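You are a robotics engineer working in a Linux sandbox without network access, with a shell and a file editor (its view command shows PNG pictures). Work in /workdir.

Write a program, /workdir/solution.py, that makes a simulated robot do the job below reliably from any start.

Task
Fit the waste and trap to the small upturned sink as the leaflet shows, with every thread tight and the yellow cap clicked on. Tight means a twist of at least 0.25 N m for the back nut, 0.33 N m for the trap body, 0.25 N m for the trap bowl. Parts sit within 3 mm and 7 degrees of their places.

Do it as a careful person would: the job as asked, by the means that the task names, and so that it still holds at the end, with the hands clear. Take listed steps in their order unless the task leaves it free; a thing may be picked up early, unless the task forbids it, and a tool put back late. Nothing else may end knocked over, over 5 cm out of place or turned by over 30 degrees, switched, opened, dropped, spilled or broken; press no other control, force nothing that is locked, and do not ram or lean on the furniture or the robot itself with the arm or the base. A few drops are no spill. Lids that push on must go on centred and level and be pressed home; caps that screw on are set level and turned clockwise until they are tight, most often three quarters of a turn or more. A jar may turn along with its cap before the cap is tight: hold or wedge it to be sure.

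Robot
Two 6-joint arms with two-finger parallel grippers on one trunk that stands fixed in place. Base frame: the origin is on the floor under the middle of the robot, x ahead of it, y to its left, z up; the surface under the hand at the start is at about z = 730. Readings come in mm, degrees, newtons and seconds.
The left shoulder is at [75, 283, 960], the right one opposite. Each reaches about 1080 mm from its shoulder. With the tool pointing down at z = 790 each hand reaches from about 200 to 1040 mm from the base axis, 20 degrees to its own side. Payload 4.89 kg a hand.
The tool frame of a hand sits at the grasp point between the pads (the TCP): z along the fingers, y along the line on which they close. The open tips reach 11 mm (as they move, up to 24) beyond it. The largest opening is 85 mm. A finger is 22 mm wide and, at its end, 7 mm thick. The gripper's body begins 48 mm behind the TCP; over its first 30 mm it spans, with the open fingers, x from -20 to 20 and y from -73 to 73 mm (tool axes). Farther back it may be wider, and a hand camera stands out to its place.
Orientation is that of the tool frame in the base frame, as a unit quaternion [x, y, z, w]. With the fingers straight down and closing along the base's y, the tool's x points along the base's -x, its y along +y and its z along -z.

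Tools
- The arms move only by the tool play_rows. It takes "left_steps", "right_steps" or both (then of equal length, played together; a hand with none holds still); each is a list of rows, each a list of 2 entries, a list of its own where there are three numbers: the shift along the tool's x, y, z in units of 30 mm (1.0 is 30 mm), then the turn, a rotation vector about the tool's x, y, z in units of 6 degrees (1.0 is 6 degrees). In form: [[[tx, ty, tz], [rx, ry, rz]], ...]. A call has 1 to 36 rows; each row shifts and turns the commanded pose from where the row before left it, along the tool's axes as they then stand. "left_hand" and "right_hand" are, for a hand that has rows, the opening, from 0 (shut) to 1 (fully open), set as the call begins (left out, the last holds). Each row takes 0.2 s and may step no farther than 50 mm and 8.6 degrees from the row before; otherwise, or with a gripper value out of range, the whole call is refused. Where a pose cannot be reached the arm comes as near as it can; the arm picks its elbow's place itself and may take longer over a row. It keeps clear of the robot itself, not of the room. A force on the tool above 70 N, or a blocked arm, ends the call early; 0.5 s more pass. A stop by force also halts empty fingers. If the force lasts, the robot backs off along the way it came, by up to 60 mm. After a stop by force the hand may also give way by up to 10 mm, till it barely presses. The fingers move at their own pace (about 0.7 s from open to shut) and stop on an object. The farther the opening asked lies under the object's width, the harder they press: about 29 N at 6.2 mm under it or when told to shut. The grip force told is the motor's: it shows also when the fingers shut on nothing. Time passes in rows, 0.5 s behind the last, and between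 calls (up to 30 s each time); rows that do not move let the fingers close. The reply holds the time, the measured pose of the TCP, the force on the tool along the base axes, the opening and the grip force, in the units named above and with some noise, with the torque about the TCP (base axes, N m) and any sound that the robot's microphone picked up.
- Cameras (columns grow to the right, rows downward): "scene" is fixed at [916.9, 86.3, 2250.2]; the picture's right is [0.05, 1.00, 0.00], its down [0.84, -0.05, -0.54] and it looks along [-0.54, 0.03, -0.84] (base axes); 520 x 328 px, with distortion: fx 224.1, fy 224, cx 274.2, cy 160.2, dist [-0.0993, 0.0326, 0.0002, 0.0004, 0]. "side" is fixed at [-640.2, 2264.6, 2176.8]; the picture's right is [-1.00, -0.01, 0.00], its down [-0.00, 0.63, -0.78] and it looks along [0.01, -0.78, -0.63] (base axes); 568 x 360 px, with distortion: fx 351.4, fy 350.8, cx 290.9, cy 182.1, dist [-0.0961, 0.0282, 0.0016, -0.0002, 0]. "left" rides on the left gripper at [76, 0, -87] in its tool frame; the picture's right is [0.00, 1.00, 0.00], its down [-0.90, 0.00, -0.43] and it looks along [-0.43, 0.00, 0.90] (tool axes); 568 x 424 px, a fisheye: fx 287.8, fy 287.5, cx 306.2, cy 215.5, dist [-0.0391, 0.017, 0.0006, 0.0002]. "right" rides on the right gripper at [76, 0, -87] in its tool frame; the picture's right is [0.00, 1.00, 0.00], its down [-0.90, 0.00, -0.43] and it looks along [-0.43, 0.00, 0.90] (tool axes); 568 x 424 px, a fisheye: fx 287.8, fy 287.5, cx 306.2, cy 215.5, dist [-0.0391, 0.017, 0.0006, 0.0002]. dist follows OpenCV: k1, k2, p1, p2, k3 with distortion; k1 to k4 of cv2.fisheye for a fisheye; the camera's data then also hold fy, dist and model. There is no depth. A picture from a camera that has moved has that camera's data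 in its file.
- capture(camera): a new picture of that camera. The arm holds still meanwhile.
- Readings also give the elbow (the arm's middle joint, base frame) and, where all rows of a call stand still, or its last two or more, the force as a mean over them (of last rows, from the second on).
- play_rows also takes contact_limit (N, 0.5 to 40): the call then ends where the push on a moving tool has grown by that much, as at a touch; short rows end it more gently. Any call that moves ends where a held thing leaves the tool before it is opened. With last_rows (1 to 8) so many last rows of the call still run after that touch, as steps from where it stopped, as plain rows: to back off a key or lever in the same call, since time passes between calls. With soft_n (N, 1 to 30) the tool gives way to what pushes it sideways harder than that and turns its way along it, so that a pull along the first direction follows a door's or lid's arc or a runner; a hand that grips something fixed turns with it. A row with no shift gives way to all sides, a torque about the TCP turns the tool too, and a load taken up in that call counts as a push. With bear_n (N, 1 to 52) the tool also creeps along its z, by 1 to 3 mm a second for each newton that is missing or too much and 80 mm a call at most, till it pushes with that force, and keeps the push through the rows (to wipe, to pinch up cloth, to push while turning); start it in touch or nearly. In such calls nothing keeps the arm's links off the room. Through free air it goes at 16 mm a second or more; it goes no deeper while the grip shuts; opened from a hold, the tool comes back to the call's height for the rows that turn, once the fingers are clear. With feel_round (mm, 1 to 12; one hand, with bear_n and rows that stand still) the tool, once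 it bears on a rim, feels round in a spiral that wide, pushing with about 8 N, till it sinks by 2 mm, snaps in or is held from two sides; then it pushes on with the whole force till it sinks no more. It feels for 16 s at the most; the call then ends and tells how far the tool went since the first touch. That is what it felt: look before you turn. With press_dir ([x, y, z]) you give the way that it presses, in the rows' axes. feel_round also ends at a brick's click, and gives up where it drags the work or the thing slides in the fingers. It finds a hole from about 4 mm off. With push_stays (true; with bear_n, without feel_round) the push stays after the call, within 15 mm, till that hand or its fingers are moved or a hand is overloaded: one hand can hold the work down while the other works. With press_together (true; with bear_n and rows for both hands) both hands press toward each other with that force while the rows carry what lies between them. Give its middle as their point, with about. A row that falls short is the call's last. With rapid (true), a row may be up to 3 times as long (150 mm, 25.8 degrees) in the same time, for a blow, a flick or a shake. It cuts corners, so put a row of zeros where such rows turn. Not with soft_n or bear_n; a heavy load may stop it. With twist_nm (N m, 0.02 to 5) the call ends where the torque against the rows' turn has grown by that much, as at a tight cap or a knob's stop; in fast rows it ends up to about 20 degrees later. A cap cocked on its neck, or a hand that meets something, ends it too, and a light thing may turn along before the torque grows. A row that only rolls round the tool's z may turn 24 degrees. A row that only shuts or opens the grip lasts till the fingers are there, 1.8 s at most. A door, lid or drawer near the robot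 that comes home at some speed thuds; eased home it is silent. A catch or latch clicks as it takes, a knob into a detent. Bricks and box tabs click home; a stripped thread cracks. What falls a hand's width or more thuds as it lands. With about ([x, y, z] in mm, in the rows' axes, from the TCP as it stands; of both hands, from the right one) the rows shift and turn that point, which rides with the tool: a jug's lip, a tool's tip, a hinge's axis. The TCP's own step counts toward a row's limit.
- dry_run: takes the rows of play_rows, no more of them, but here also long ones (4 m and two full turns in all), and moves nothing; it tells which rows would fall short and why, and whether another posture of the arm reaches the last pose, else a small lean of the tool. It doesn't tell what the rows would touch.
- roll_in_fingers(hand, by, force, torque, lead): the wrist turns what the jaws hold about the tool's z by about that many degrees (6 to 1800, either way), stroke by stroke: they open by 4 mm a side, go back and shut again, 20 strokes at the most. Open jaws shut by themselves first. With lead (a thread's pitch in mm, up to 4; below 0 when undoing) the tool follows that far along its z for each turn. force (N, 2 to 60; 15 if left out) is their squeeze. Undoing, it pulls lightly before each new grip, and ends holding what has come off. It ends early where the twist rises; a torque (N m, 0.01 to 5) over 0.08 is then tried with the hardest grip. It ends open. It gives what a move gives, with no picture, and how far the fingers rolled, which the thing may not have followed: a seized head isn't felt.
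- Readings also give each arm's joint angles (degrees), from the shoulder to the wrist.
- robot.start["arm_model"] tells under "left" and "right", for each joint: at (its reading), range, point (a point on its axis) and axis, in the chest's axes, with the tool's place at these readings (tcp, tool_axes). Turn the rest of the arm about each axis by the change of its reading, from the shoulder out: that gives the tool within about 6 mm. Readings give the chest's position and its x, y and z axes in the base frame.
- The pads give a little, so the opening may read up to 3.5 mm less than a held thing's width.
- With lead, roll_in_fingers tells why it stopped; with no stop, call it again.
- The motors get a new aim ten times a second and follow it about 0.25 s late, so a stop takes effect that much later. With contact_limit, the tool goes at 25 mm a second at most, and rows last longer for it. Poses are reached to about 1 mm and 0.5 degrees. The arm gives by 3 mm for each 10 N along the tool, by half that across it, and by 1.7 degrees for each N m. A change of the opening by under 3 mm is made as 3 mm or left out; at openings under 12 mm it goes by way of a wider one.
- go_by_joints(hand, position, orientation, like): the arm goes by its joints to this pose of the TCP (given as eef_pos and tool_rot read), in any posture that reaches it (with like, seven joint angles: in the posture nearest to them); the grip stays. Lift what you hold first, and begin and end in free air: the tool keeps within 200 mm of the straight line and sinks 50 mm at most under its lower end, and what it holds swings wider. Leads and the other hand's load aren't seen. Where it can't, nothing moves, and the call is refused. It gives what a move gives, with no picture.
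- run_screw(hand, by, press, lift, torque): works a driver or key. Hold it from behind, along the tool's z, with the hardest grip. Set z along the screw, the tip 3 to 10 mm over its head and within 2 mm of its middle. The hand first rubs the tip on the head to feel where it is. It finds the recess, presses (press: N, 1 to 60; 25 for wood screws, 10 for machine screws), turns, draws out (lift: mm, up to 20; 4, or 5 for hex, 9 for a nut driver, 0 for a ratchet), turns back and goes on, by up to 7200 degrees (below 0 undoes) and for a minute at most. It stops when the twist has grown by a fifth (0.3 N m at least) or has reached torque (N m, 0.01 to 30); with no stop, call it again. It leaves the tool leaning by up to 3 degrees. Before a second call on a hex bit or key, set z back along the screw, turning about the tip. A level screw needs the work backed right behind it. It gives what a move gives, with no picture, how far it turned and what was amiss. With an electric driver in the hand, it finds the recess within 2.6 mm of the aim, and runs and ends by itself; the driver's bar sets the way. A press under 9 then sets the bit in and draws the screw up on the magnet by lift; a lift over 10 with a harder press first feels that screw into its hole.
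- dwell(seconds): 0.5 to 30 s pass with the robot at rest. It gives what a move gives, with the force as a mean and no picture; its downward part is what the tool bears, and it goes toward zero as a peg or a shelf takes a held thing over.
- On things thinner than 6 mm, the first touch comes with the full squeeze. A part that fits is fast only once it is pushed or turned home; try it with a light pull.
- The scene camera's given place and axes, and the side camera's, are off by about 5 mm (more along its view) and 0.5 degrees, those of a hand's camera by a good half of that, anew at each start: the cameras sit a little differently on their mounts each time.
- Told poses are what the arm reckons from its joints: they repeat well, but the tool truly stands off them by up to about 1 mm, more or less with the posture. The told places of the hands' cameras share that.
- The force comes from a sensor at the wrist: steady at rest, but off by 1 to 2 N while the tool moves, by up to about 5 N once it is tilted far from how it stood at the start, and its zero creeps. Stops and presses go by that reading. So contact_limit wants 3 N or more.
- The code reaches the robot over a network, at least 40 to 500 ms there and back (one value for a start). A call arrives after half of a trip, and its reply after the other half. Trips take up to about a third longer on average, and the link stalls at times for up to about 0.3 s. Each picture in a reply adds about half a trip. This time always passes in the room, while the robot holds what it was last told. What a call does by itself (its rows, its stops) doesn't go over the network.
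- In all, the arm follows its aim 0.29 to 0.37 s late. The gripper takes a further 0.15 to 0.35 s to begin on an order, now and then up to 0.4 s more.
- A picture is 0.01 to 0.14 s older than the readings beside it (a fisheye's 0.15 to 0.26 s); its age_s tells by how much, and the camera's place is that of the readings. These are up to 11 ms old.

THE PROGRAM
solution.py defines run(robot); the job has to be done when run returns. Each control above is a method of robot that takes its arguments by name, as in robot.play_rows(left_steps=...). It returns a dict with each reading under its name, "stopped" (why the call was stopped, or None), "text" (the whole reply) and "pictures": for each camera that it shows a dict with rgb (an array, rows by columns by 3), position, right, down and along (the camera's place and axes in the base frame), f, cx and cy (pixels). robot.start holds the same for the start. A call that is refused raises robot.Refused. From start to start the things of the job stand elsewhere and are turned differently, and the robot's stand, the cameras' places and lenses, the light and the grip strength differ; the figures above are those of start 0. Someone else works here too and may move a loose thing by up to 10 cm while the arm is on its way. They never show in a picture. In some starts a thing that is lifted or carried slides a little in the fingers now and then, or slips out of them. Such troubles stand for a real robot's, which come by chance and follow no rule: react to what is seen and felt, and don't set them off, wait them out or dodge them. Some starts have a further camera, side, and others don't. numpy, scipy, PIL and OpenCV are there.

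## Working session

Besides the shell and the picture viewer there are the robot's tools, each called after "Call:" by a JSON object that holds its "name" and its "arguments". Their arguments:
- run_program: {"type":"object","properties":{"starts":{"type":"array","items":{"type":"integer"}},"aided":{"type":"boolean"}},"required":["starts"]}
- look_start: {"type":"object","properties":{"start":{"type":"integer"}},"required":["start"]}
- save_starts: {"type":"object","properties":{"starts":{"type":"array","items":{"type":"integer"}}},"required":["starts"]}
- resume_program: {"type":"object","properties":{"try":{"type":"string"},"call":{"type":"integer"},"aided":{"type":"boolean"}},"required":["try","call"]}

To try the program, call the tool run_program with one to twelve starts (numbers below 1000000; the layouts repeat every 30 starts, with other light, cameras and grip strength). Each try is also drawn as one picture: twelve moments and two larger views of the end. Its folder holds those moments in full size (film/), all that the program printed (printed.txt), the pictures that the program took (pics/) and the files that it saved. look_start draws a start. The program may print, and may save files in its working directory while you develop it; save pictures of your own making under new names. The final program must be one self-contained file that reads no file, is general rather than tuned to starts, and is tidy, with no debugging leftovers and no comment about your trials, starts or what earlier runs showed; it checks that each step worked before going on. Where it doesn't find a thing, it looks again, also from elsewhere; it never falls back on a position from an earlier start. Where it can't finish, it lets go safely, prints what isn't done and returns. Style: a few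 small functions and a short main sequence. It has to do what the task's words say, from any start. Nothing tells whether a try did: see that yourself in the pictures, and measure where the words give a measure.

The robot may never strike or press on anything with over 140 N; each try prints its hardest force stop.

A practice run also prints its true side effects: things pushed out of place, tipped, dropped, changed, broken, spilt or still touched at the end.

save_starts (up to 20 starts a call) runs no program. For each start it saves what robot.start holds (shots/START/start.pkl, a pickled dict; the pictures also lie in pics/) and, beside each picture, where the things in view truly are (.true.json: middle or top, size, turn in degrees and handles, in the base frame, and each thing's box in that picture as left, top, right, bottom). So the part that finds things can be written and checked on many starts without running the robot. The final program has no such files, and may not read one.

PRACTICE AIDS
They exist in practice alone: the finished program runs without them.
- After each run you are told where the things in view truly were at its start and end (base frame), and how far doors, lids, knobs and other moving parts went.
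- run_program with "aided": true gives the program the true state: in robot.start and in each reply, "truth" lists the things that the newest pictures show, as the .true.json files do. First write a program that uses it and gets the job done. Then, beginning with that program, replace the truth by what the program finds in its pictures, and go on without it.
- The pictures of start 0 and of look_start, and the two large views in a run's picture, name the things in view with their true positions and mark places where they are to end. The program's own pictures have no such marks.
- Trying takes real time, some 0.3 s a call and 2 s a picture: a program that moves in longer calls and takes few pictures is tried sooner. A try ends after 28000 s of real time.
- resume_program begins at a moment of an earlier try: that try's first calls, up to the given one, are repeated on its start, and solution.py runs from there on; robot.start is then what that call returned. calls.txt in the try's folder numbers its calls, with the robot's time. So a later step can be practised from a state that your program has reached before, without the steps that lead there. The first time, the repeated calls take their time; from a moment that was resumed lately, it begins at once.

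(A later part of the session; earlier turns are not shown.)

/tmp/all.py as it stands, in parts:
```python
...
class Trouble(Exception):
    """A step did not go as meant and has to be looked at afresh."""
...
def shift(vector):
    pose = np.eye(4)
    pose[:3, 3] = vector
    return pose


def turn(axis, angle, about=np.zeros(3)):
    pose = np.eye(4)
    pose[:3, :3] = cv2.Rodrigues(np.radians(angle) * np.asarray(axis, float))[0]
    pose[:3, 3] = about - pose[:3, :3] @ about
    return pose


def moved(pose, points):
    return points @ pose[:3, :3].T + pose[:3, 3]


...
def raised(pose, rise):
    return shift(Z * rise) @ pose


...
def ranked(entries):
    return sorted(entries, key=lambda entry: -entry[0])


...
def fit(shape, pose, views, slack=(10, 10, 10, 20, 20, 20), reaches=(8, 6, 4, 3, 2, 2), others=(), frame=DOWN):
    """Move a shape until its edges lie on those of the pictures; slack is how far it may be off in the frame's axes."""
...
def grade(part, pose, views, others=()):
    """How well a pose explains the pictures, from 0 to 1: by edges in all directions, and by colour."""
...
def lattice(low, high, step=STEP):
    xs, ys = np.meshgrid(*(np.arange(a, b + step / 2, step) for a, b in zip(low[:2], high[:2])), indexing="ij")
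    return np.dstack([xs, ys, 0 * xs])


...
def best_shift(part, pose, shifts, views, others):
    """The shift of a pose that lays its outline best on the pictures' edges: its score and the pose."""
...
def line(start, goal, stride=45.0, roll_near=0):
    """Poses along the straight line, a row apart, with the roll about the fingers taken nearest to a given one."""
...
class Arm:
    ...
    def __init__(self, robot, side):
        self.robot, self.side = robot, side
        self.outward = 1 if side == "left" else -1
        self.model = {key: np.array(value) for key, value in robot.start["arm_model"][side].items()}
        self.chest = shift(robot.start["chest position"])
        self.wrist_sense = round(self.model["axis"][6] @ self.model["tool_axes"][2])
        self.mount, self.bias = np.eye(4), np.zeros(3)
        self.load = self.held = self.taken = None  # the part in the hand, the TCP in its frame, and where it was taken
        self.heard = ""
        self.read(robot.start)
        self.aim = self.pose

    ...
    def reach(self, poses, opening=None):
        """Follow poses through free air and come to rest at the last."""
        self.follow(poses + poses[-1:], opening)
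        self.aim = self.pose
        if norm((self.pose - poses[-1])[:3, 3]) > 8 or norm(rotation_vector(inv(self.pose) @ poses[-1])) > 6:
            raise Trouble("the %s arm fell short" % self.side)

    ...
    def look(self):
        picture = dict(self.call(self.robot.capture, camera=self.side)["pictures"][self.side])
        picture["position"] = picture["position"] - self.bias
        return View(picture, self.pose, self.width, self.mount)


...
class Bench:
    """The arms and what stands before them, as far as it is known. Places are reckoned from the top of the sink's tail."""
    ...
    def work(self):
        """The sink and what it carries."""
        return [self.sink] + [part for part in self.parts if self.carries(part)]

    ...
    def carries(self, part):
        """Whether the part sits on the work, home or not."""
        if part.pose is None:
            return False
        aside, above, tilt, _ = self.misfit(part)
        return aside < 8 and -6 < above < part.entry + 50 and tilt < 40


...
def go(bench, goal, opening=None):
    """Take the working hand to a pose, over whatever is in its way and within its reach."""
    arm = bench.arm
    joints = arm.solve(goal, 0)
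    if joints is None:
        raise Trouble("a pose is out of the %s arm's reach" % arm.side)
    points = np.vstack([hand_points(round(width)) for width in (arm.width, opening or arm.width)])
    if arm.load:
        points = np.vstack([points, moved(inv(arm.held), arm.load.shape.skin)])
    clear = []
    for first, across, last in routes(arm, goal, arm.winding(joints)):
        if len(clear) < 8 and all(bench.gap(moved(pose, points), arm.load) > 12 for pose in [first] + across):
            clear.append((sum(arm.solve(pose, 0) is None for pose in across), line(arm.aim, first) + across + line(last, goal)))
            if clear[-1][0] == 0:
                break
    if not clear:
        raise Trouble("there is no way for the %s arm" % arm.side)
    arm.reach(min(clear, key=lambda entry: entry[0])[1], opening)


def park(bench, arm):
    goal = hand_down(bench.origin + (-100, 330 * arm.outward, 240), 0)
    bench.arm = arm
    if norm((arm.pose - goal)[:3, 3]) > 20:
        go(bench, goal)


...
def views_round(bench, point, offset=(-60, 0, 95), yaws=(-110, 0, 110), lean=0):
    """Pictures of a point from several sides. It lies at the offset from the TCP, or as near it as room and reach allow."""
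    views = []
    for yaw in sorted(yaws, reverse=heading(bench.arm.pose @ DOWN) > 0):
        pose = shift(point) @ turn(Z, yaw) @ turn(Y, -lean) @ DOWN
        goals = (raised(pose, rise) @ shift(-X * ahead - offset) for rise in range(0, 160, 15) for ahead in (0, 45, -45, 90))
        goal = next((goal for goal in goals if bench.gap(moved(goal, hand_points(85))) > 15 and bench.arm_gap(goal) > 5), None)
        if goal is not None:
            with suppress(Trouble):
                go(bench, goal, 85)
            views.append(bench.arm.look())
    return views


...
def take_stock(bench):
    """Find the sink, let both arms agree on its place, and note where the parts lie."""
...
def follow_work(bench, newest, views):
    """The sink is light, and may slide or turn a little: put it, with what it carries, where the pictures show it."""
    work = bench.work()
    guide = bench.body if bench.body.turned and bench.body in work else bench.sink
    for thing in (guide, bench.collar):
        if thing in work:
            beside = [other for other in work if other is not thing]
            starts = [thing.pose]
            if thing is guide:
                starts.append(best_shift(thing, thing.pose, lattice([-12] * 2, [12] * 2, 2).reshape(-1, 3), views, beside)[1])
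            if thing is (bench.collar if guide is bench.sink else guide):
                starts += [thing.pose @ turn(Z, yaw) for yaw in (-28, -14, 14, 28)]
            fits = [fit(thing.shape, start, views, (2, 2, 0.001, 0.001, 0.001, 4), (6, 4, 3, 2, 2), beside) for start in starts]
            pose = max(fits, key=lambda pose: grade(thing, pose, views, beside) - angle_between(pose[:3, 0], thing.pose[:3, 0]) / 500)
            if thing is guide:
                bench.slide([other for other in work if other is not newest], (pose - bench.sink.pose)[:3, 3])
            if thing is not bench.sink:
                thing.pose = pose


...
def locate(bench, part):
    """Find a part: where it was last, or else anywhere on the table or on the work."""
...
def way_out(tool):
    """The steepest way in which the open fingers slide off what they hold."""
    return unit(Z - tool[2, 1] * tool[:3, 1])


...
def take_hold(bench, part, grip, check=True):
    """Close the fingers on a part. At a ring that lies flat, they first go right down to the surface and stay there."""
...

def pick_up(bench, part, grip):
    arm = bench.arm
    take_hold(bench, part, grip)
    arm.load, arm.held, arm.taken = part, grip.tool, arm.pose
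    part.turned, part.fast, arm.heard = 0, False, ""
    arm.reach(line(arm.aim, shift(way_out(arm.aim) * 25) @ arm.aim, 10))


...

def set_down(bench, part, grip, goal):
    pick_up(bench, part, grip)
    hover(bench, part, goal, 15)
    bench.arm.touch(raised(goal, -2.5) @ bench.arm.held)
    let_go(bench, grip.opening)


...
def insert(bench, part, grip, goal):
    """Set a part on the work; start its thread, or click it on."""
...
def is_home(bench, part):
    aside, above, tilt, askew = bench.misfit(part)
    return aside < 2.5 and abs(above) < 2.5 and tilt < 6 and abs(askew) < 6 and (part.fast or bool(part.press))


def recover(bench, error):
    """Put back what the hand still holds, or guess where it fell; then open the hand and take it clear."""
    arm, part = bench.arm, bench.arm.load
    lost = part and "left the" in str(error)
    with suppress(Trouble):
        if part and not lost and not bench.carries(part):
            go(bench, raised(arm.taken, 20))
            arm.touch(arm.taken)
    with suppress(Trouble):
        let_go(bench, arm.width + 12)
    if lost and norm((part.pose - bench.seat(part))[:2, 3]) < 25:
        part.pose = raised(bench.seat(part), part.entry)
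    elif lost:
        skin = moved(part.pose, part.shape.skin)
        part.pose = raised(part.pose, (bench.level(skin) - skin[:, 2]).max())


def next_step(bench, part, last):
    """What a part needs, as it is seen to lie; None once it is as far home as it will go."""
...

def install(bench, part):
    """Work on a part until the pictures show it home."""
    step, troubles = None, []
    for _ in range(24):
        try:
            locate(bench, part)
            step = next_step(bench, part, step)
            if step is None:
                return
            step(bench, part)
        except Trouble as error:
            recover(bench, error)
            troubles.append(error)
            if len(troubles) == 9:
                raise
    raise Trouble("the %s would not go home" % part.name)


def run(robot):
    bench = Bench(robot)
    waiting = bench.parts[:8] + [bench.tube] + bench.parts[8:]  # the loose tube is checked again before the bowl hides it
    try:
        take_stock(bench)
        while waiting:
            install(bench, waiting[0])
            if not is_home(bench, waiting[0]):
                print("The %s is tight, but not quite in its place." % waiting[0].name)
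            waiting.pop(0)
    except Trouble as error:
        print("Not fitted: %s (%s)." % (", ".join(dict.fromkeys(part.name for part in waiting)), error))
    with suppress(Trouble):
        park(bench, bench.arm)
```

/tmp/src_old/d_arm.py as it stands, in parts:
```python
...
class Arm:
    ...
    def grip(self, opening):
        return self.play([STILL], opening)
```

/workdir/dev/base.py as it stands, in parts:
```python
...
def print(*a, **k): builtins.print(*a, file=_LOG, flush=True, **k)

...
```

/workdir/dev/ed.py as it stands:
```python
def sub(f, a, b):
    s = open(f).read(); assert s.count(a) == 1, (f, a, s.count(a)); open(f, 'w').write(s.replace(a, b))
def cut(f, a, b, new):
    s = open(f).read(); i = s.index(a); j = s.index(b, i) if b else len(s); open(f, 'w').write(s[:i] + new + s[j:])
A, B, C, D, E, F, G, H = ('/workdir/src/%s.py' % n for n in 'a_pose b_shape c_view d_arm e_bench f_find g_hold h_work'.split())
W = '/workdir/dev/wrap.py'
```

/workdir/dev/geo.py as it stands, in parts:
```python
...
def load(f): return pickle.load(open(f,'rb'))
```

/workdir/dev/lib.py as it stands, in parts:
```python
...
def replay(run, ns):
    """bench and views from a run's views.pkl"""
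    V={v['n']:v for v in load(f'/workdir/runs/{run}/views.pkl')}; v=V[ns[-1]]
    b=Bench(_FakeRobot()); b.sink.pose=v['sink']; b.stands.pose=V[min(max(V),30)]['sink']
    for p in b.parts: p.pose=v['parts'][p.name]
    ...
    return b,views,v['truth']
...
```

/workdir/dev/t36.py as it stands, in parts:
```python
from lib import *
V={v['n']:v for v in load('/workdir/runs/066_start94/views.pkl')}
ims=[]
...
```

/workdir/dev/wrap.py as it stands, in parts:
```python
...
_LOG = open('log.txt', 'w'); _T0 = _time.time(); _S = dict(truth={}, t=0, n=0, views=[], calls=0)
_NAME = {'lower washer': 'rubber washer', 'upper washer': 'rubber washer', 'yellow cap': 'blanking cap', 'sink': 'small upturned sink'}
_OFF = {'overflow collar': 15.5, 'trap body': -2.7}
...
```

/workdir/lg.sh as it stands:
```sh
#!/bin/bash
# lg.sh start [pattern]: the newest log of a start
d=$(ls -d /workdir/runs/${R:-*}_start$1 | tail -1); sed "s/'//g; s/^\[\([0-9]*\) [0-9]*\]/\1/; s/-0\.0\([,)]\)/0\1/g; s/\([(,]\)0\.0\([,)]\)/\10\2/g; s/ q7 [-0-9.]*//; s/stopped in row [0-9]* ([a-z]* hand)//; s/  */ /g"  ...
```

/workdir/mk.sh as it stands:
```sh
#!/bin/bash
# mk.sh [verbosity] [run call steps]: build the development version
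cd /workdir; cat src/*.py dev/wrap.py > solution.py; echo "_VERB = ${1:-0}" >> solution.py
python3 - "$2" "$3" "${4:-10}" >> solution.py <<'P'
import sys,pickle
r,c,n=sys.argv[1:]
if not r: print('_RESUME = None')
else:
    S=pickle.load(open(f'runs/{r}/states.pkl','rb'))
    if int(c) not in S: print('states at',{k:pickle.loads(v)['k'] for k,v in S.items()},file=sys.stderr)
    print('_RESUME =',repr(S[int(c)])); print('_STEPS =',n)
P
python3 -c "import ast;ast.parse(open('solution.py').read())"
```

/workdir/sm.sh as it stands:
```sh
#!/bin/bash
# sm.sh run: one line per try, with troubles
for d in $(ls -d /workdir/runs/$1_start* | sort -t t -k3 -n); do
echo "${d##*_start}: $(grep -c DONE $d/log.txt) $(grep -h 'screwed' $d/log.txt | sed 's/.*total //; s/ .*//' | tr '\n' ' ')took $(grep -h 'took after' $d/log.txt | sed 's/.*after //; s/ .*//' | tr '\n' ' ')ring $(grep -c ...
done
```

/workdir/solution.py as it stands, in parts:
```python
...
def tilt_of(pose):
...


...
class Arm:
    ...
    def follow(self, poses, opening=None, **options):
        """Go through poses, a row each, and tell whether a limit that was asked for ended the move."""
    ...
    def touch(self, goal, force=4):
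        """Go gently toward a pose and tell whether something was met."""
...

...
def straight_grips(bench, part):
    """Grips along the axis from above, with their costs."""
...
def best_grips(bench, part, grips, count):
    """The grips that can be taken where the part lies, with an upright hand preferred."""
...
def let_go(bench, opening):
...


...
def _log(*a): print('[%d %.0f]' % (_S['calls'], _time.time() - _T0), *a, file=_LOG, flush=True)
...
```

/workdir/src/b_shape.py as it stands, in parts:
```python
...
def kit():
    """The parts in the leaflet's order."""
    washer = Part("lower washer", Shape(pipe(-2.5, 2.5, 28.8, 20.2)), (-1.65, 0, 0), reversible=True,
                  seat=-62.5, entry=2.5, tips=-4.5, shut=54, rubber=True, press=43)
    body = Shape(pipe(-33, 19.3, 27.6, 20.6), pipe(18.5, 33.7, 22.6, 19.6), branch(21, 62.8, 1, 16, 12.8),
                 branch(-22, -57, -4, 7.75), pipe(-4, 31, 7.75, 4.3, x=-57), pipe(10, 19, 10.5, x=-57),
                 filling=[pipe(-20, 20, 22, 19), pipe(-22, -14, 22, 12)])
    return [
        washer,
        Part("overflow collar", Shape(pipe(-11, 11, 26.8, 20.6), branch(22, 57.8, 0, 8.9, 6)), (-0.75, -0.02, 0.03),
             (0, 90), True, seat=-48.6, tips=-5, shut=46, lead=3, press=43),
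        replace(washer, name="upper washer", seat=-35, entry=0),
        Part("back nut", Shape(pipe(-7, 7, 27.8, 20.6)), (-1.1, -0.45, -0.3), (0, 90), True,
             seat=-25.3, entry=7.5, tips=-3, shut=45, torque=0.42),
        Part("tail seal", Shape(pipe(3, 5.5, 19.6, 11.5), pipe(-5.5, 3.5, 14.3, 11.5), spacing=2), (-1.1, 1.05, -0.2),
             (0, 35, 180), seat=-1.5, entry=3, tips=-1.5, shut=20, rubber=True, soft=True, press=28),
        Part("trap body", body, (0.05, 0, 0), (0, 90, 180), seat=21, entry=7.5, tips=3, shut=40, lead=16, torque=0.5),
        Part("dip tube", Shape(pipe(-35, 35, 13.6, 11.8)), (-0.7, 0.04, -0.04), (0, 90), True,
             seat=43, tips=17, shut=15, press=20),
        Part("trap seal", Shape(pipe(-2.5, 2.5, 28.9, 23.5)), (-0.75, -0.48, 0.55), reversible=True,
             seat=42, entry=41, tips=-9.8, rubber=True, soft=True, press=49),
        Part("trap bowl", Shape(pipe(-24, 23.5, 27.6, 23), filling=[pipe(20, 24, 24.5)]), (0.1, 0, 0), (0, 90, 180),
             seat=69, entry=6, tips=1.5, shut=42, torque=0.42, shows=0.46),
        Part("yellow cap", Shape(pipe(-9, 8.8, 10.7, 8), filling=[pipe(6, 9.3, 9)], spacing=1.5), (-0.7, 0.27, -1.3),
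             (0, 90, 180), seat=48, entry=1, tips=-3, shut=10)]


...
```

```bash
cd /workdir/dev; python3 - <<'E'
from ed import *
cut(H,"def pick_up(","def set_down(",'''def check_hold(arm):
    if abs(arm.width - arm.gripped) > 3 and not arm.load.rubber:
        raise Trouble("the %s slid in the fingers" % arm.load.name)


def pick_up(bench, part, grip):
    arm = bench.arm
    take_hold(bench, part, grip)
    arm.load, arm.held, arm.taken, arm.gripped = part, grip.tool, arm.pose, arm.width
    part.turned, part.fast, arm.heard = 0, False, ""
    arm.reach(line(arm.aim, shift(way_out(arm.aim) * 25) @ arm.aim, 10))
    check_hold(arm)


def hover(bench, part, goal, rise):
    """Bring the held part so high over a pose, after a look at how it sits in the fingers: it may have swung or sunk."""
    arm = bench.arm
    go(bench, raised(goal, rise + 15) @ arm.held)
    check_hold(arm)
    if not part.soft:
        views, others, rated = [arm.look()], [bench.sink], []
        for sunk, swing in ((0, 0.3), (0, 3), (7, 1), (14, 1)):
            pose = fit(part.shape, raised(part.pose, -sunk), views, (1.5, 0.1, 1.5, 0.2, swing, 2), (6, 4, 3, 2, 2), others, arm.pose)
            rated.append((grade(part, pose, views, others) - (0.13 if sunk else swing / 90), pose))
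        arm.held = inv(ranked(rated)[0][1]) @ arm.pose
    arm.reach(line(arm.aim, raised(goal, rise) @ arm.held))


''')
sub(D,"        self.load = self.held = self.taken = None  # the part in the hand, the TCP in its frame, and where it was taken\n",
"        self.load = self.held = None  # the part in the hand, and the TCP in its frame\n        self.taken = self.gripped = None  # the hand's pose and opening as it took the part\n")
sub(E,'''        points = np.vstack([points, moved(inv(arm.held), arm.load.shape.skin)])
''','''        skin = moved(arm.load.pose, arm.load.shape.skin)  # it may sink in the fingers on the way
        points = np.vstack([points, moved(inv(arm.pose), np.r_[skin, skin - 18 * Z])])
''')
sub(H,'''        if part and not lost and not bench.carries(part):
            go(bench, raised(arm.taken, 20))''','''        if part and not lost and not part.turned:
            go(bench, raised(arm.taken, 30))''')
cut(H,"def install(","    with suppress(Trouble):\n        park(",'''def install(bench, part):
    """Work on a part until the pictures show it home."""
    step = None
    for _ in range(14):
        locate(bench, part)
        step = next_step(bench, part, step)
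        if step is None:
            return
        step(bench, part)
    raise Trouble("the %s would not go home" % part.name)


def assemble(bench, waiting):
    """Fit the waiting parts in turn. After a mishap, the part before is checked again unless it is covered."""
    fitted, mishaps = [], []
    while waiting:
        part = waiting[0]
        try:
            install(bench, part)
            fitted.append(waiting.pop(0))
            if not is_home(bench, part):
                print("The %s is tight, but not quite in its place." % part.name)
        except Trouble as error:
            recover(bench, error)
            mishaps.append(part)
            if mishaps.count(part) == 8:
                raise
            if fitted and not bench.carries(part):
                waiting.insert(0, fitted.pop())


def run(robot):
    bench = Bench(robot)
    waiting = bench.parts[:8] + [bench.tube] + bench.parts[8:]  # the loose tube is checked again before the bowl hides it
    try:
        take_stock(bench)
        assemble(bench, waiting)
    except Trouble as error:
        print("Not fitted: %s (%s)." % (", ".join(dict.fromkeys(part.name for part in waiting)), error))
''')
sub(F,'''                starts.append(best_shift(thing, thing.pose, lattice([-12] * 2, [12] * 2, 2).reshape(-1, 3), views, beside)[1])
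''','''                starts += [best_shift(thing, thing.pose, lattice([-far] * 2, [far] * 2, 2).reshape(-1, 3), views, beside)[1]
                           for far in (12, 70)]
''')
E
cat > t38.py <<'E'
from lib import *
import time
for run,ns in (('066_start94',[98,99,100]),('066_start94',[119,120,121]),('066_start94',[85,86,87]),('063_start60',[39,40,41]),('063_start60',[106,107,108]),('063_start67',[169,170,171])):
    b,views,truth=replay(run,ns); t=time.time(); b.body.turned=1 if run=='063_start67' else 0
    if run=='066_start94' and ns[0]>90: b.body.pose=None
    s=b.sink.pose; follow_work(b,None,views); T=truth['small upturned sink'][0]['centre']
    print(run,ns,(b.sink.pose-s)[:2,3],(b.sink.pose[:3,3]-T)[:2],'%.2f'%grade(b.sink,b.sink.pose,views,b.work()[1:]),'%.1fs'%(time.time()-t))
E
OMP_NUM_THREADS=1 python3 t38.py
```

```text
066_start94 [98, 99, 100] [ 4.08 53.85] [1.97 3.32] 0.27 0.2s
066_start94 [119, 120, 121] [16.37 49.77] [2.75 1.52] 0.27 0.2s
066_start94 [85, 86, 87] [ 0.17 -0.35] [-0.11  0.45] 0.42 0.2s
063_start60 [39, 40, 41] [-0.24 -0.12] [0.12 1.  ] 0.31 0.1s
063_start60 [106, 107, 108] [0.01 0.02] [0.78 1.46] 0.40 0.3s
063_start67 [169, 170, 171] [0.29 0.25] [0.33 0.65] 0.00 0.5s
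```

```bash
cd /workdir; cat > dev/exp.py <<'E'
def bring(bench, part):
    arm = bench.arm
    for shut in (20, 14, 8, 20, 14, 8, 20, 14, 8, 20, 14, 8):
        part.shut = shut
        grip = best_grips(bench, part, straight_grips(bench, part), 1)[0]
        s = 'X%d' % shut
        try:
            take_hold(bench, part, grip, False); s += ' w%.1f f%.0f' % (arm.width, _S['last']['left_grasp_force'])
            z = arm.aim
            for h in (25, 120, 25):
                r = arm.follow(line(arm.aim, raised(z, h), 10 if h < 30 else 45) + [raised(z, h)]); s += ' |w%.1f%s' % (arm.width, '!' * r)
            arm.look(); t = _S['truth']['tail seal'][0]; s += ' dz %.1f tilt %s' % (t['centre'][2] - part.pose[2, 3] - 25, t['tilt'])
            arm.touch(raised(z, -1))
        except Trouble as e: s += str(e)
        _log(s)
        let_go(bench, grip.opening); locate(bench, part)
        if tilt_of(part.pose) > 10: break
    raise KeyError
E
./mk.sh 0 066_start94 246 1; cat dev/exp.py >> solution.py
```

```text
(no output)
```

Call:
{"name": "resume_program", "arguments": {"try": "runs/066_start94", "call": 246, "aided": true}}

```text
start 94: the program ran to its end; ended at 537 s after 7 calls; force stops 0; side effects: none; picture: runs/067_start94/film.png
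truly, at the start (base frame, mm): rubber washer middle [320.0, 220.0, 751.0], turned -90.0 degrees; overflow collar middle [431.0, 220.0, 751.0], turned 0.0 degrees; rubber washer middle [320.0, 305.0, 751.0], turned -90.0 degrees; tail seal middle [528.0, 232.0, 745.0], turned 86.0 degrees; dip tube middle [541.0, -279.0, 775.0], turned -2.0 degrees; trap seal middle [520.0, -150.0, 751.0], turned -90.0 degrees; back nut middle [454.0, 341.0, 747.0], turned 73.0 degrees; trap body middle [400.0, -286.0, 766.0], turned 102.0 degrees; trap bowl middle [262.0, -186.0, 762.0], turned -13.0 degrees; blanking cap middle [467.0, -320.0, 739.0], turned -170.0 degrees; small upturned sink middle [420.0, 35.0, 811.0], turned -90.0 degrees; waste leaflet middle [747.0, 27.0, 863.0], turned -106.0 degrees; wooden parts board middle [420.0, 35.0, 742.0], turned -90.0 degrees
truly, at the end (base frame, mm): rubber washer middle [421.0, 36.0, 847.0], turned -19.0 degrees; overflow collar middle [420.0, 19.0, 834.0], turned -90.0 degrees; rubber washer middle [420.0, 35.0, 820.0], turned -92.0 degrees; tail seal middle [528.0, 232.0, 745.0], turned 86.0 degrees; dip tube middle [541.0, -279.0, 775.0], turned -2.0 degrees; trap seal middle [520.0, -150.0, 751.0], turned -90.0 degrees; back nut middle [421.0, 35.0, 857.0], turned -167.0 degrees; trap body middle [400.0, -287.0, 766.0], turned 102.0 degrees; trap bowl middle [262.0, -186.0, 762.0], turned -13.0 degrees; blanking cap middle [467.0, -320.0, 739.0], turned -170.0 degrees; small upturned sink middle [421.0, 35.0, 811.0], turned -90.0 degrees; wooden parts board middle [420.0, 35.0, 742.0], turned -90.0 degrees; waste leaflet middle [747.0, 27.0, 863.0], turned -106.0 degrees
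```

```bash
cd /workdir; ./lg.sh 94 ' X[0-9]|Error' 200
```

```text
TypeError: <lambda>() takes 3 positional arguments but 4 were given
```

```bash
cd /workdir; sed -i 's/take_hold(bench, part, grip, False)/take_hold(bench, part, grip, check=False)/' dev/exp.py; ./mk.sh 0 066_start94 246 1; cat dev/exp.py >> solution.py
```

```text
(no output)
```

Call:
{"name": "resume_program", "arguments": {"try": "runs/066_start94", "call": 246, "aided": true}}

```text
start 94: the program ran to its end; ended at 972 s after 211 calls; force stops 0; side effects: none; picture: runs/068_start94/film.png
truly, at the start (base frame, mm): rubber washer middle [320.0, 220.0, 751.0], turned -90.0 degrees; overflow collar middle [431.0, 220.0, 751.0], turned 0.0 degrees; rubber washer middle [320.0, 305.0, 751.0], turned -90.0 degrees; tail seal middle [528.0, 232.0, 745.0], turned 86.0 degrees; dip tube middle [541.0, -279.0, 775.0], turned -2.0 degrees; trap seal middle [520.0, -150.0, 751.0], turned -90.0 degrees; back nut middle [454.0, 341.0, 747.0], turned 73.0 degrees; trap body middle [400.0, -286.0, 766.0], turned 102.0 degrees; trap bowl middle [262.0, -186.0, 762.0], turned -13.0 degrees; blanking cap middle [467.0, -320.0, 739.0], turned -170.0 degrees; small upturned sink middle [420.0, 35.0, 811.0], turned -90.0 degrees; waste leaflet middle [747.0, 27.0, 863.0], turned -106.0 degrees; wooden parts board middle [420.0, 35.0, 742.0], turned -90.0 degrees
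truly, at the end (base frame, mm): rubber washer middle [421.0, 36.0, 847.0], turned -19.0 degrees; overflow collar middle [420.0, 19.0, 834.0], turned -90.0 degrees; rubber washer middle [420.0, 35.0, 820.0], turned -92.0 degrees; tail seal middle [528.0, 234.0, 745.0], turned 90.0 degrees; dip tube middle [541.0, -279.0, 775.0], turned -2.0 degrees; trap seal middle [520.0, -150.0, 751.0], turned -90.0 degrees; back nut middle [421.0, 35.0, 857.0], turned -167.0 degrees; trap body middle [400.0, -287.0, 766.0], turned 102.0 degrees; trap bowl middle [261.0, -186.0, 762.0], turned -13.0 degrees; blanking cap middle [467.0, -320.0, 739.0], turned -170.0 degrees; small upturned sink middle [421.0, 35.0, 811.0], turned -90.0 degrees; wooden parts board middle [420.0, 35.0, 742.0], turned -90.0 degrees; waste leaflet middle [747.0, 27.0, 863.0], turned -106.0 degrees
```

```bash
cd /workdir; ./lg.sh 94 ' X[0-9]|Error' 200
```

```text
262 X20 w20.5 f10 |w21.6 |w21.6 |w21.6 dz -6.0 tilt 2
279 X14 w18.4 f24 |w18.4 |w18.4 |w18.4 dz -0.0 tilt 0
296 X8 w18.1 f36 |w18.1 |w18.1 |w18.1 dz -2.0 tilt 1
313 X20 w20.5 f9 |w19.7! |w19.7 |w19.7 dz -25.0 tilt 0
330 X14 w18.4 f24 |w18.4 |w18.4 |w18.4 dz -0.0 tilt 0
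347 X8 w18.1 f35 |w18.1 |w18.1 |w18.1 dz -0.0 tilt 0
364 X20 w21.3 f7 |w21.3 |w21.3 |w21.3 dz -0.0 tilt 0
381 X14 w18.4 f24 |w18.4 |w18.4 |w18.4 dz -0.0 tilt 1
398 X8 w18.4 f32 |w18.4 |w18.4 |w18.4 dz -0.0 tilt 0
415 X20 w21.3 f8 |w21.3 |w21.3 |w21.3 dz -0.0 tilt 0
432 X14 w18.9 f23 |w18.9 |w18.4 |w18.4 dz 3.0 tilt 0
449 X8 w18.1 f31 |w18.1 |w18.1 |w18.1 dz -0.0 tilt 0
 raise KeyError
KeyError
```

```bash
cd /workdir/dev; python3 - <<'E'
from ed import *
sub(B,"tips=-1.5, shut=20,","tips=-1.5, shut=12,")
E
cd ..; ./mk.sh 0
```

```text
(no output)
```

Call:
{"name": "run_program", "arguments": {"starts": [94,103,104,106,108,110,111,112,115,119,101,117], "aided": true}}

```text
start 94: the program ran to its end; ended at 1302 s after 644 calls; force stops 0; side effects: none; picture: runs/069_start94/film.png
truly, at the start (base frame, mm): rubber washer middle [320.0, 220.0, 751.0], turned -90.0 degrees; overflow collar middle [431.0, 220.0, 751.0], turned 0.0 degrees; rubber washer middle [320.0, 305.0, 751.0], turned -90.0 degrees; tail seal middle [528.0, 232.0, 745.0], turned 86.0 degrees; dip tube middle [541.0, -279.0, 775.0], turned -2.0 degrees; trap seal middle [520.0, -150.0, 751.0], turned -90.0 degrees; back nut middle [454.0, 341.0, 747.0], turned 73.0 degrees; trap body middle [400.0, -286.0, 766.0], turned 102.0 degrees; trap bowl middle [262.0, -186.0, 762.0], turned -13.0 degrees; blanking cap middle [467.0, -320.0, 739.0], turned -170.0 degrees; small upturned sink middle [420.0, 35.0, 811.0], turned -90.0 degrees; waste leaflet middle [747.0, 27.0, 863.0], turned -106.0 degrees; wooden parts board middle [420.0, 35.0, 742.0], turned -90.0 degrees
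truly, at the end (base frame, mm): rubber washer middle [419.0, 32.0, 847.0], turned -49.0 degrees; overflow collar middle [419.0, 17.0, 834.0], turned -91.0 degrees; rubber washer middle [419.0, 32.0, 820.0], turned -62.0 degrees; tail seal middle [419.0, 31.0, 880.0], turned 85.0 degrees; dip tube middle [419.0, 32.0, 925.0], turned -4.0 degrees; trap seal middle [418.0, 33.0, 924.0], turned 155.0 degrees; back nut middle [419.0, 32.0, 857.0], turned -167.0 degrees; trap body middle [419.0, 35.0, 903.0], turned -90.0 degrees; trap bowl middle [419.0, 32.0, 951.0], turned 147.0 degrees; blanking cap middle [419.0, 90.0, 930.0], turned 132.0 degrees

start 103: the program ran to its end; ended at 2943 s after 1201 calls; force stops 18, the hardest at 91 N; side effects: waste board is still touched; waste sink is still touched; waste cup is still touched; picture: runs/069_start103/film.png
truly, at the start (base frame, mm): rubber washer middle [320.0, 170.0, 751.0], turned -90.0 degrees; overflow collar middle [431.0, 170.0, 751.0], turned 0.0 degrees; rubber washer middle [320.0, 255.0, 751.0], turned -90.0 degrees; tail seal middle [538.0, 192.0, 745.0], turned 93.0 degrees; dip tube middle [495.0, -329.0, 775.0], turned -176.0 degrees; trap seal middle [520.0, -200.0, 751.0], turned -90.0 degrees; back nut middle [350.0, 339.0, 737.0], turned 163.0 degrees; trap body middle [321.0, -345.0, 765.0], turned 150.0 degrees; trap bowl middle [315.0, -200.0, 764.0], turned -94.0 degrees; blanking cap middle [590.0, -113.0, 741.0], turned 96.0 degrees; small upturned sink middle [420.0, -15.0, 811.0], turned -90.0 degrees; waste leaflet middle [745.0, -41.0, 863.0], turned -95.0 degrees; wooden parts board middle [420.0, -15.0, 742.0], turned -90.0 degrees
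truly, at the end (base frame, mm): rubber washer middle [245.0, 374.0, 841.0], turned -89.0 degrees; overflow collar middle [242.0, 359.0, 855.0], turned -76.0 degrees; rubber washer middle [233.0, 375.0, 865.0], turned -167.0 degrees; dip tube middle [413.0, -314.0, 744.0], turned -4.0 degrees; trap seal middle [301.0, 33.0, 792.0], turned -84.0 degrees; back nut middle [229.0, 375.0, 874.0], turned -129.0 degrees; trap body middle [208.0, 378.0, 915.0], turned -87.0 degrees; trap bowl middle [193.0, 0.0, 752.0], turned -80.0 degrees; blanking cap middle [590.0, -113.0, 741.0], turned 96.0 degrees; small upturned sink middle [249.0, 375.0, 833.0], turned -75.0 degrees; wooden parts board middle [199.0, 206.0, 730.0], turned -84.0 degrees
Not fitted: lower washer, overflow collar, upper washer, back nut, tail seal, trap body, dip tube, trap seal, trap bowl, yellow cap (the lower washer was not found).

start 104: the program ran to its end; ended at 1416 s after 660 calls; force stops 0; side effects: none; picture: runs/069_start104/film.png
truly, at the start (base frame, mm): rubber washer middle [470.0, 120.0, 751.0], turned -90.0 degrees; overflow collar middle [638.0, 160.0, 751.0], turned -95.0 degrees; rubber washer middle [470.0, 205.0, 751.0], turned -90.0 degrees; tail seal middle [709.0, 161.0, 745.0], turned -11.0 degrees; dip tube middle [688.0, -417.0, 765.0], turned 104.0 degrees; trap seal middle [670.0, -250.0, 751.0], turned -90.0 degrees; back nut middle [489.0, 283.0, 737.0], turned -67.0 degrees; trap body middle [470.0, -290.0, 773.0], turned -90.0 degrees; trap bowl middle [598.0, -281.0, 764.0], turned -84.0 degrees; blanking cap middle [453.0, -423.0, 739.0], turned 171.0 degrees; small upturned sink middle [570.0, -65.0, 811.0], turned -90.0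 degrees; waste leaflet middle [874.0, -106.0, 863.0], turned -99.0 degrees
truly, at the end (base frame, mm): rubber washer middle [570.0, -62.0, 820.0], turned -63.0 degrees; overflow collar middle [570.0, -77.0, 834.0], turned -91.0 degrees; rubber washer middle [571.0, -62.0, 847.0], turned -81.0 degrees; tail seal middle [570.0, -61.0, 880.0], turned -7.0 degrees; dip tube middle [570.0, -61.0, 925.0], turned 105.0 degrees; trap seal middle [570.0, -62.0, 924.0], turned -71.0 degrees; back nut middle [570.0, -62.0, 857.0], turned 149.0 degrees; trap body middle [570.0, -58.0, 903.0], turned -89.0 degrees; trap bowl middle [570.0, -62.0, 951.0], turned 82.0 degrees; blanking cap middle [569.0, -4.0, 930.0], turned 24.0 degrees

start 106: the program ran to its end; ended at 1640 s after 726 calls; force stops 0; side effects: none; picture: runs/069_start106/film.png
truly, at the start (base frame, mm): rubber washer middle [520.0, 220.0, 751.0], turned -90.0 degrees; overflow collar middle [631.0, 220.0, 751.0], turned 0.0 degrees; rubber washer middle [520.0, 305.0, 751.0], turned -90.0 degrees; tail seal middle [763.0, 205.0, 745.0], turned -147.0 degrees; dip tube middle [586.0, -322.0, 765.0], turned -79.0 degrees; trap seal middle [720.0, -150.0, 751.0], turned -90.0 degrees; back nut middle [562.0, 399.0, 737.0], turned -103.0 degrees; trap body middle [471.0, -152.0, 766.0], turned -17.0 degrees; trap bowl middle [625.0, -150.0, 764.0], turned -90.0 degrees; blanking cap middle [675.0, -321.0, 739.0], turned -170.0 degrees; small upturned sink middle [620.0, 35.0, 811.0], turned -90.0 degrees; wooden parts board middle [620.0, 35.0, 742.0], turned -90.0 degrees
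truly, at the end (base frame, mm): rubber washer middle [617.0, 34.0, 820.0], turned -75.0 degrees; overflow collar middle [618.0, 18.0, 834.0], turned -89.0 degrees; rubber washer middle [617.0, 34.0, 847.0], turned -123.0 degrees; tail seal middle [617.0, 34.0, 880.0], turned -149.0 degrees; dip tube middle [617.0, 35.0, 925.0], turned -77.0 degrees; trap seal middle [617.0, 34.0, 924.0], turned 104.0 degrees; back nut middle [617.0, 34.0, 857.0], turned 86.0 degrees; trap body middle [617.0, 38.0, 903.0], turned -89.0 degrees; trap bowl middle [617.0, 34.0, 951.0], turned 98.0 degrees; blanking cap middle [617.0, 92.0, 930.0], turned -32.0 degrees

start 108: the program ran to its end; ended at 1564 s after 660 calls; force stops 0; side effects: none; picture: runs/069_start108/film.png
truly, at the start (base frame, mm): rubber washer middle [520.0, 170.0, 751.0], turned -90.0 degrees; overflow collar middle [646.0, 168.0, 751.0], turned 0.0 degrees; rubber washer middle [520.0, 255.0, 751.0], turned -90.0 degrees; tail seal middle [725.0, 169.0, 745.0], turned -99.0 degrees; dip tube middle [643.0, -373.0, 765.0], turned 142.0 degrees; trap seal middle [720.0, -200.0, 751.0], turned -90.0 degrees; back nut middle [568.0, 335.0, 737.0], turned -7.0 degrees; trap body middle [520.0, -239.0, 773.0], turned -90.0 degrees; trap bowl middle [562.0, -360.0, 759.0], turned -21.0 degrees; blanking cap middle [619.0, -240.0, 749.0], turned 99.0 degrees; small upturned sink middle [620.0, -15.0, 811.0], turned -90.0 degrees; wooden parts board middle [620.0, -15.0, 742.0], turned -90.0 degrees
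truly, at the end (base frame, mm): rubber washer middle [628.0, -1.0, 820.0], turned -67.0 degrees; overflow collar middle [627.0, -16.0, 834.0], turned -94.0 degrees; rubber washer middle [628.0, -2.0, 847.0], turned -83.0 degrees; tail seal middle [628.0, -1.0, 880.0], turned -99.0 degrees; dip tube middle [628.0, -1.0, 925.0], turned 138.0 degrees; trap seal middle [627.0, -1.0, 924.0], turned -43.0 degrees; back nut middle [628.0, -1.0, 857.0], turned -171.0 degrees; trap body middle [628.0, 2.0, 903.0], turned -94.0 degrees; trap bowl middle [628.0, -1.0, 951.0], turned 62.0 degrees; blanking cap middle [632.0, 57.0, 930.0], turned 124.0 degrees

start 110: the program ran to its end; ended at 1298 s after 637 calls; force stops 0; side effects: none; picture: runs/069_start110/film.png
truly, at the start (base frame, mm): rubber washer middle [320.0, 120.0, 751.0], turned -90.0 degrees; overflow collar middle [431.0, 120.0, 751.0], turned 0.0 degrees; rubber washer middle [320.0, 205.0, 751.0], turned -90.0 degrees; tail seal middle [520.0, 122.0, 745.0], turned -115.0 degrees; dip tube middle [423.0, -259.0, 775.0], turned 33.0 degrees; trap seal middle [520.0, -250.0, 751.0], turned -90.0 degrees; back nut middle [425.0, 295.0, 737.0], turned -138.0 degrees; trap body middle [253.0, -318.0, 763.0], turned 107.0 degrees; trap bowl middle [422.0, -424.0, 754.0], turned -33.0 degrees; blanking cap middle [385.0, -332.0, 749.0], turned -144.0 degrees; waste leaflet middle [711.0, -133.0, 863.0], turned -87.0 degrees; small upturned sink middle [420.0, -65.0, 811.0], turned -90.0 degrees; wooden parts board middle [420.0, -65.0, 742.0], turned -90.0 degrees
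truly, at the end (base frame, mm): rubber washer middle [418.0, -66.0, 820.0], turned -94.0 degrees; overflow collar middle [417.0, -83.0, 834.0], turned -92.0 degrees; rubber washer middle [418.0, -66.0, 847.0], turned -82.0 degrees; tail seal middle [417.0, -67.0, 880.0], turned -119.0 degrees; dip tube middle [418.0, -66.0, 925.0], turned 30.0 degrees; trap seal middle [417.0, -66.0, 924.0], turned -120.0 degrees; back nut middle [417.0, -66.0, 857.0], turned 29.0 degrees; trap body middle [417.0, -63.0, 903.0], turned -92.0 degrees; trap bowl middle [417.0, -66.0, 951.0], turned 155.0 degrees; blanking cap middle [419.0, -8.0, 930.0], turned -89.0 degrees

start 111: the program ran to its end; ended at 1335 s after 656 calls; force stops 0; side effects: none; picture: runs/069_start111/film.png
truly, at the start (base frame, mm): rubber washer middle [370.0, 120.0, 751.0], turned -90.0 degrees; overflow collar middle [460.0, 168.0, 751.0], turned -18.0 degrees; rubber washer middle [370.0, 205.0, 751.0], turned -90.0 degrees; tail seal middle [581.0, 111.0, 745.0], turned -17.0 degrees; dip tube middle [407.0, -376.0, 775.0], turned -40.0 degrees; trap seal middle [570.0, -250.0, 751.0], turned -90.0 degrees; back nut middle [541.0, 278.0, 743.0], turned -142.0 degrees; trap body middle [308.0, -284.0, 764.0], turned 55.0 degrees; trap bowl middle [638.0, -339.0, 760.0], turned 168.0 degrees; blanking cap middle [474.0, -262.0, 749.0], turned 8.0 degrees; waste leaflet middle [778.0, -34.0, 863.0], turned -79.0 degrees; small upturned sink middle [470.0, -65.0, 811.0], turned -90.0 degrees
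truly, at the end (base frame, mm): rubber washer middle [470.0, -65.0, 820.0], turned -68.0 degrees; overflow collar middle [470.0, -81.0, 834.0], turned -92.0 degrees; rubber washer middle [471.0, -64.0, 847.0], turned -101.0 degrees; tail seal middle [471.0, -65.0, 880.0], turned -2.0 degrees; dip tube middle [471.0, -64.0, 925.0], turned -42.0 degrees; trap seal middle [471.0, -65.0, 924.0], turned 65.0 degrees; back nut middle [471.0, -65.0, 857.0], turned -123.0 degrees; trap body middle [471.0, -61.0, 903.0], turned -91.0 degrees; trap bowl middle [471.0, -65.0, 951.0], turned -48.0 degrees; blanking cap middle [471.0, -7.0, 930.0], turned 67.0 degrees

start 112: the program ran to its end; ended at 1416 s after 676 calls; force stops 0; side effects: none; picture: runs/069_start112/film.png
truly, at the start (base frame, mm): rubber washer middle [420.0, 220.0, 751.0], turned -90.0 degrees; overflow collar middle [531.0, 220.0, 751.0], turned 0.0 degrees; rubber washer middle [420.0, 305.0, 751.0], turned -90.0 degrees; tail seal middle [656.0, 265.0, 745.0], turned -94.0 degrees; dip tube middle [492.0, -325.0, 744.0], turned -180.0 degrees; trap seal middle [620.0, -150.0, 751.0], turned -90.0 degrees; back nut middle [583.0, 329.0, 747.0], turned 93.0 degrees; trap body middle [414.0, -186.0, 767.0], turned 83.0 degrees; trap bowl middle [525.0, -150.0, 764.0], turned -90.0 degrees; blanking cap middle [634.0, -305.0, 739.0], turned 72.0 degrees; small upturned sink middle [520.0, 35.0, 811.0], turned -90.0 degrees; wooden parts board middle [520.0, 35.0, 742.0], turned -90.0 degrees; waste leaflet middle [825.0, -33.0, 863.0], turned -99.0 degrees
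truly, at the end (base frame, mm): rubber washer middle [526.0, 40.0, 820.0], turned -77.0 degrees; overflow collar middle [525.0, 26.0, 834.0], turned -91.0 degrees; rubber washer middle [525.0, 41.0, 847.0], turned -92.0 degrees; tail seal middle [525.0, 42.0, 880.0], turned -90.0 degrees; dip tube middle [525.0, 41.0, 925.0], turned 79.0 degrees; trap seal middle [525.0, 41.0, 924.0], turned 152.0 degrees; back nut middle [525.0, 41.0, 857.0], turned -149.0 degrees; trap body middle [525.0, 44.0, 903.0], turned -91.0 degrees; trap bowl middle [525.0, 41.0, 951.0], turned 98.0 degrees; blanking cap middle [526.0, 99.0, 930.0], turned 43.0 degrees

start 115: the program ran to its end; ended at 1535 s after 630 calls; force stops 0; side effects: none; picture: runs/069_start115/film.png
truly, at the start (base frame, mm): rubber washer middle [370.0, 220.0, 751.0], turned -90.0 degrees; overflow collar middle [481.0, 220.0, 751.0], turned 0.0 degrees; rubber washer middle [370.0, 305.0, 751.0], turned -90.0 degrees; tail seal middle [587.0, 250.0, 745.0], turned 178.0 degrees; dip tube middle [433.0, -144.0, 775.0], turned 21.0 degrees; trap seal middle [570.0, -150.0, 751.0], turned -90.0 degrees; back nut middle [482.0, 362.0, 745.0], turned 25.0 degrees; trap body middle [352.0, -214.0, 767.0], turned -123.0 degrees; trap bowl middle [507.0, -320.0, 754.0], turned -125.0 degrees; blanking cap middle [600.0, -279.0, 749.0], turned -118.0 degrees; small upturned sink middle [470.0, 35.0, 811.0], turned -90.0 degrees; waste leaflet middle [790.0, -12.0, 863.0], turned -100.0 degrees; wooden parts board middle [470.0, 35.0, 742.0], turned -90.0 degrees
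truly, at the end (base frame, mm): rubber washer middle [473.0, 42.0, 847.0], turned -83.0 degrees; overflow collar middle [472.0, 26.0, 834.0], turned -94.0 degrees; rubber washer middle [473.0, 43.0, 820.0], turned -113.0 degrees; tail seal middle [473.0, 42.0, 880.0], turned 177.0 degrees; dip tube middle [473.0, 43.0, 925.0], turned 22.0 degrees; trap seal middle [473.0, 42.0, 924.0], turned 92.0 degrees; back nut middle [473.0, 42.0, 857.0], turned -129.0 degrees; trap body middle [473.0, 46.0, 903.0], turned -90.0 degrees; trap bowl middle [473.0, 42.0, 951.0], turned 55.0 degrees; blanking cap middle [473.0, 100.0, 930.0], turned -43.0 degrees

start 119: the program ran to its end; ended at 1583 s after 741 calls; force stops 0; side effects: none; picture: runs/069_start119/film.png
truly, at the start (base frame, mm): rubber washer middle [470.0, 220.0, 751.0], turned -90.0 degrees; overflow collar middle [604.0, 256.0, 751.0], turned 71.0 degrees; rubber washer middle [470.0, 305.0, 751.0], turned -90.0 degrees; tail seal middle [675.0, 265.0, 745.0], turned -90.0 degrees; dip tube middle [533.0, -327.0, 744.0], turned 3.0 degrees; trap seal middle [670.0, -150.0, 751.0], turned -90.0 degrees; back nut middle [552.0, 404.0, 737.0], turned 101.0 degrees; trap body middle [453.0, -194.0, 767.0], turned 87.0 degrees; trap bowl middle [731.0, -246.0, 762.0], turned -28.0 degrees; blanking cap middle [549.0, -279.0, 749.0], turned -101.0 degrees; small upturned sink middle [570.0, 35.0, 811.0], turned -90.0 degrees; wooden parts board middle [570.0, 35.0, 742.0], turned -90.0 degrees; waste leaflet middle [876.0, 35.0, 863.0], turned -91.0 degrees
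truly, at the end (base frame, mm): rubber washer middle [571.0, 36.0, 847.0], turned 157.0 degrees; overflow collar middle [571.0, 21.0, 834.0], turned -93.0 degrees; rubber washer middle [571.0, 36.0, 820.0], turned -169.0 degrees; tail seal middle [571.0, 36.0, 880.0], turned -94.0 degrees; dip tube middle [571.0, 37.0, 925.0], turned 0.0 degrees; trap seal middle [571.0, 36.0, 924.0], turned -154.0 degrees; back nut middle [571.0, 36.0, 857.0], turned -93.0 degrees; trap body middle [571.0, 40.0, 903.0], turned -90.0 degrees; trap bowl middle [571.0, 36.0, 951.0], turned 156.0 degrees; blanking cap middle [571.0, 94.0, 930.0], turned -160.0 degrees

start 101: the program ran to its end; ended at 1411 s after 710 calls; force stops 0; side effects: none; picture: runs/069_start101/film.png
truly, at the start (base frame, mm): rubber washer middle [320.0, 70.0, 751.0], turned -90.0 degrees; overflow collar middle [431.0, 70.0, 751.0], turned 0.0 degrees; rubber washer middle [320.0, 155.0, 751.0], turned -90.0 degrees; tail seal middle [567.0, 50.0, 745.0], turned 116.0 degrees; dip tube middle [552.0, -394.0, 775.0], turned 59.0 degrees; trap seal middle [520.0, -300.0, 751.0], turned -90.0 degrees; back nut middle [447.0, 163.0, 747.0], turned 38.0 degrees; trap body middle [320.0, -339.0, 773.0], turned -90.0 degrees; trap bowl middle [428.0, -466.0, 754.0], turned 8.0 degrees; blanking cap middle [393.0, -368.0, 749.0], turned -65.0 degrees; small upturned sink middle [420.0, -115.0, 811.0], turned -90.0 degrees; waste leaflet middle [714.0, -138.0, 863.0], turned -87.0 degrees; wooden parts board middle [420.0, -115.0, 742.0], turned -90.0 degrees
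truly, at the end (base frame, mm): rubber washer middle [414.0, -114.0, 820.0], turned -113.0 degrees; overflow collar middle [417.0, -129.0, 834.0], turned -81.0 degrees; rubber washer middle [414.0, -113.0, 847.0], turned -100.0 degrees; tail seal middle [414.0, -113.0, 880.0], turned 119.0 degrees; trap seal middle [413.0, -113.0, 924.0], turned -87.0 degrees; back nut middle [414.0, -113.0, 857.0], turned 133.0 degrees; trap body middle [413.0, -110.0, 903.0], turned -80.0 degrees; trap bowl middle [414.0, -113.0, 951.0], turned -180.0 degrees; blanking cap middle [404.0, -56.0, 930.0], turned -113.0 degrees

start 117: the program ran to its end; ended at 1499 s after 712 calls; force stops 0; side effects: none; picture: runs/069_start117/film.png
truly, at the start (base frame, mm): rubber washer middle [420.0, 220.0, 751.0], turned -90.0 degrees; overflow collar middle [586.0, 239.0, 751.0], turned -90.0 degrees; rubber washer middle [420.0, 305.0, 751.0], turned -90.0 degrees; tail seal middle [647.0, 211.0, 745.0], turned 88.0 degrees; dip tube middle [646.0, -284.0, 775.0], turned -95.0 degrees; trap seal middle [620.0, -150.0, 751.0], turned -90.0 degrees; back nut middle [564.0, 364.0, 745.0], turned -102.0 degrees; trap body middle [431.0, -269.0, 767.0], turned -39.0 degrees; trap bowl middle [503.0, -148.0, 764.0], turned -55.0 degrees; blanking cap middle [525.0, -299.0, 741.0], turned -155.0 degrees; small upturned sink middle [520.0, 35.0, 811.0], turned -90.0 degrees; wooden parts board middle [520.0, 35.0, 742.0], turned -90.0 degrees; waste leaflet middle [811.0, 89.0, 863.0], turned -96.0 degrees
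truly, at the end (base frame, mm): rubber washer middle [523.0, 38.0, 820.0], turned -61.0 degrees; overflow collar middle [523.0, 23.0, 834.0], turned -88.0 degrees; rubber washer middle [523.0, 38.0, 847.0], turned -122.0 degrees; tail seal middle [523.0, 38.0, 880.0], turned 90.0 degrees; dip tube middle [523.0, 38.0, 925.0], turned -96.0 degrees; trap seal middle [523.0, 38.0, 924.0], turned -61.0 degrees; back nut middle [523.0, 38.0, 857.0], turned -68.0 degrees; trap body middle [523.0, 41.0, 903.0], turned -93.0 degrees; trap bowl middle [523.0, 38.0, 951.0], turned 127.0 degrees; blanking cap middle [526.0, 96.0, 930.0], turned -58.0 degrees
```

```bash
cd /workdir; ./sm.sh 069 3
```

```text
94: 11 1095 1094 1113 took 6 6 18 ring 4 
101: 13 1116 1096 1104 took 6 6 6 ring 9 314 find_mouth right arm fell short w 54.9|505 go stopped in row 7 (right hand): held thing left tool; |
103: 5 1091 1102 took 6 6 ring 1 484 go stopped in row 8 (left hand): force on tool passed it|486 go stopped in row 14 (left hand): force on tool passed i|488 go stopped in row 12 (left hand): force on tool passed i|
104: 11 1088 1098 1100 took 6 6 12 ring 5 
106: 11 1086 1093 1088 took 6 6 6 ring 6 
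108: 12 1091 1100 1088 took 6 6 12 ring 7 605 take_hold yellow cap is no longer there w 36.5|
110: 11 1098 1097 1097 took 6 6 6 ring 6 
111: 11 1101 1096 1092 took 6 6 6 ring 4 
112: 12 1096 1096 1092 took 6 6 12 ring 5 261 take_hold tail seal is no longer there w 54.3|
115: 11 1097 1098 1110 took 6 6 12 ring 5 
117: 11 1108 1100 1108 took 6 12 12 ring 7 
119: 12 1098 1096 1098 took 6 6 36 ring 7 291 pick_up stopped in row 4 (right hand): held thing left t|
```

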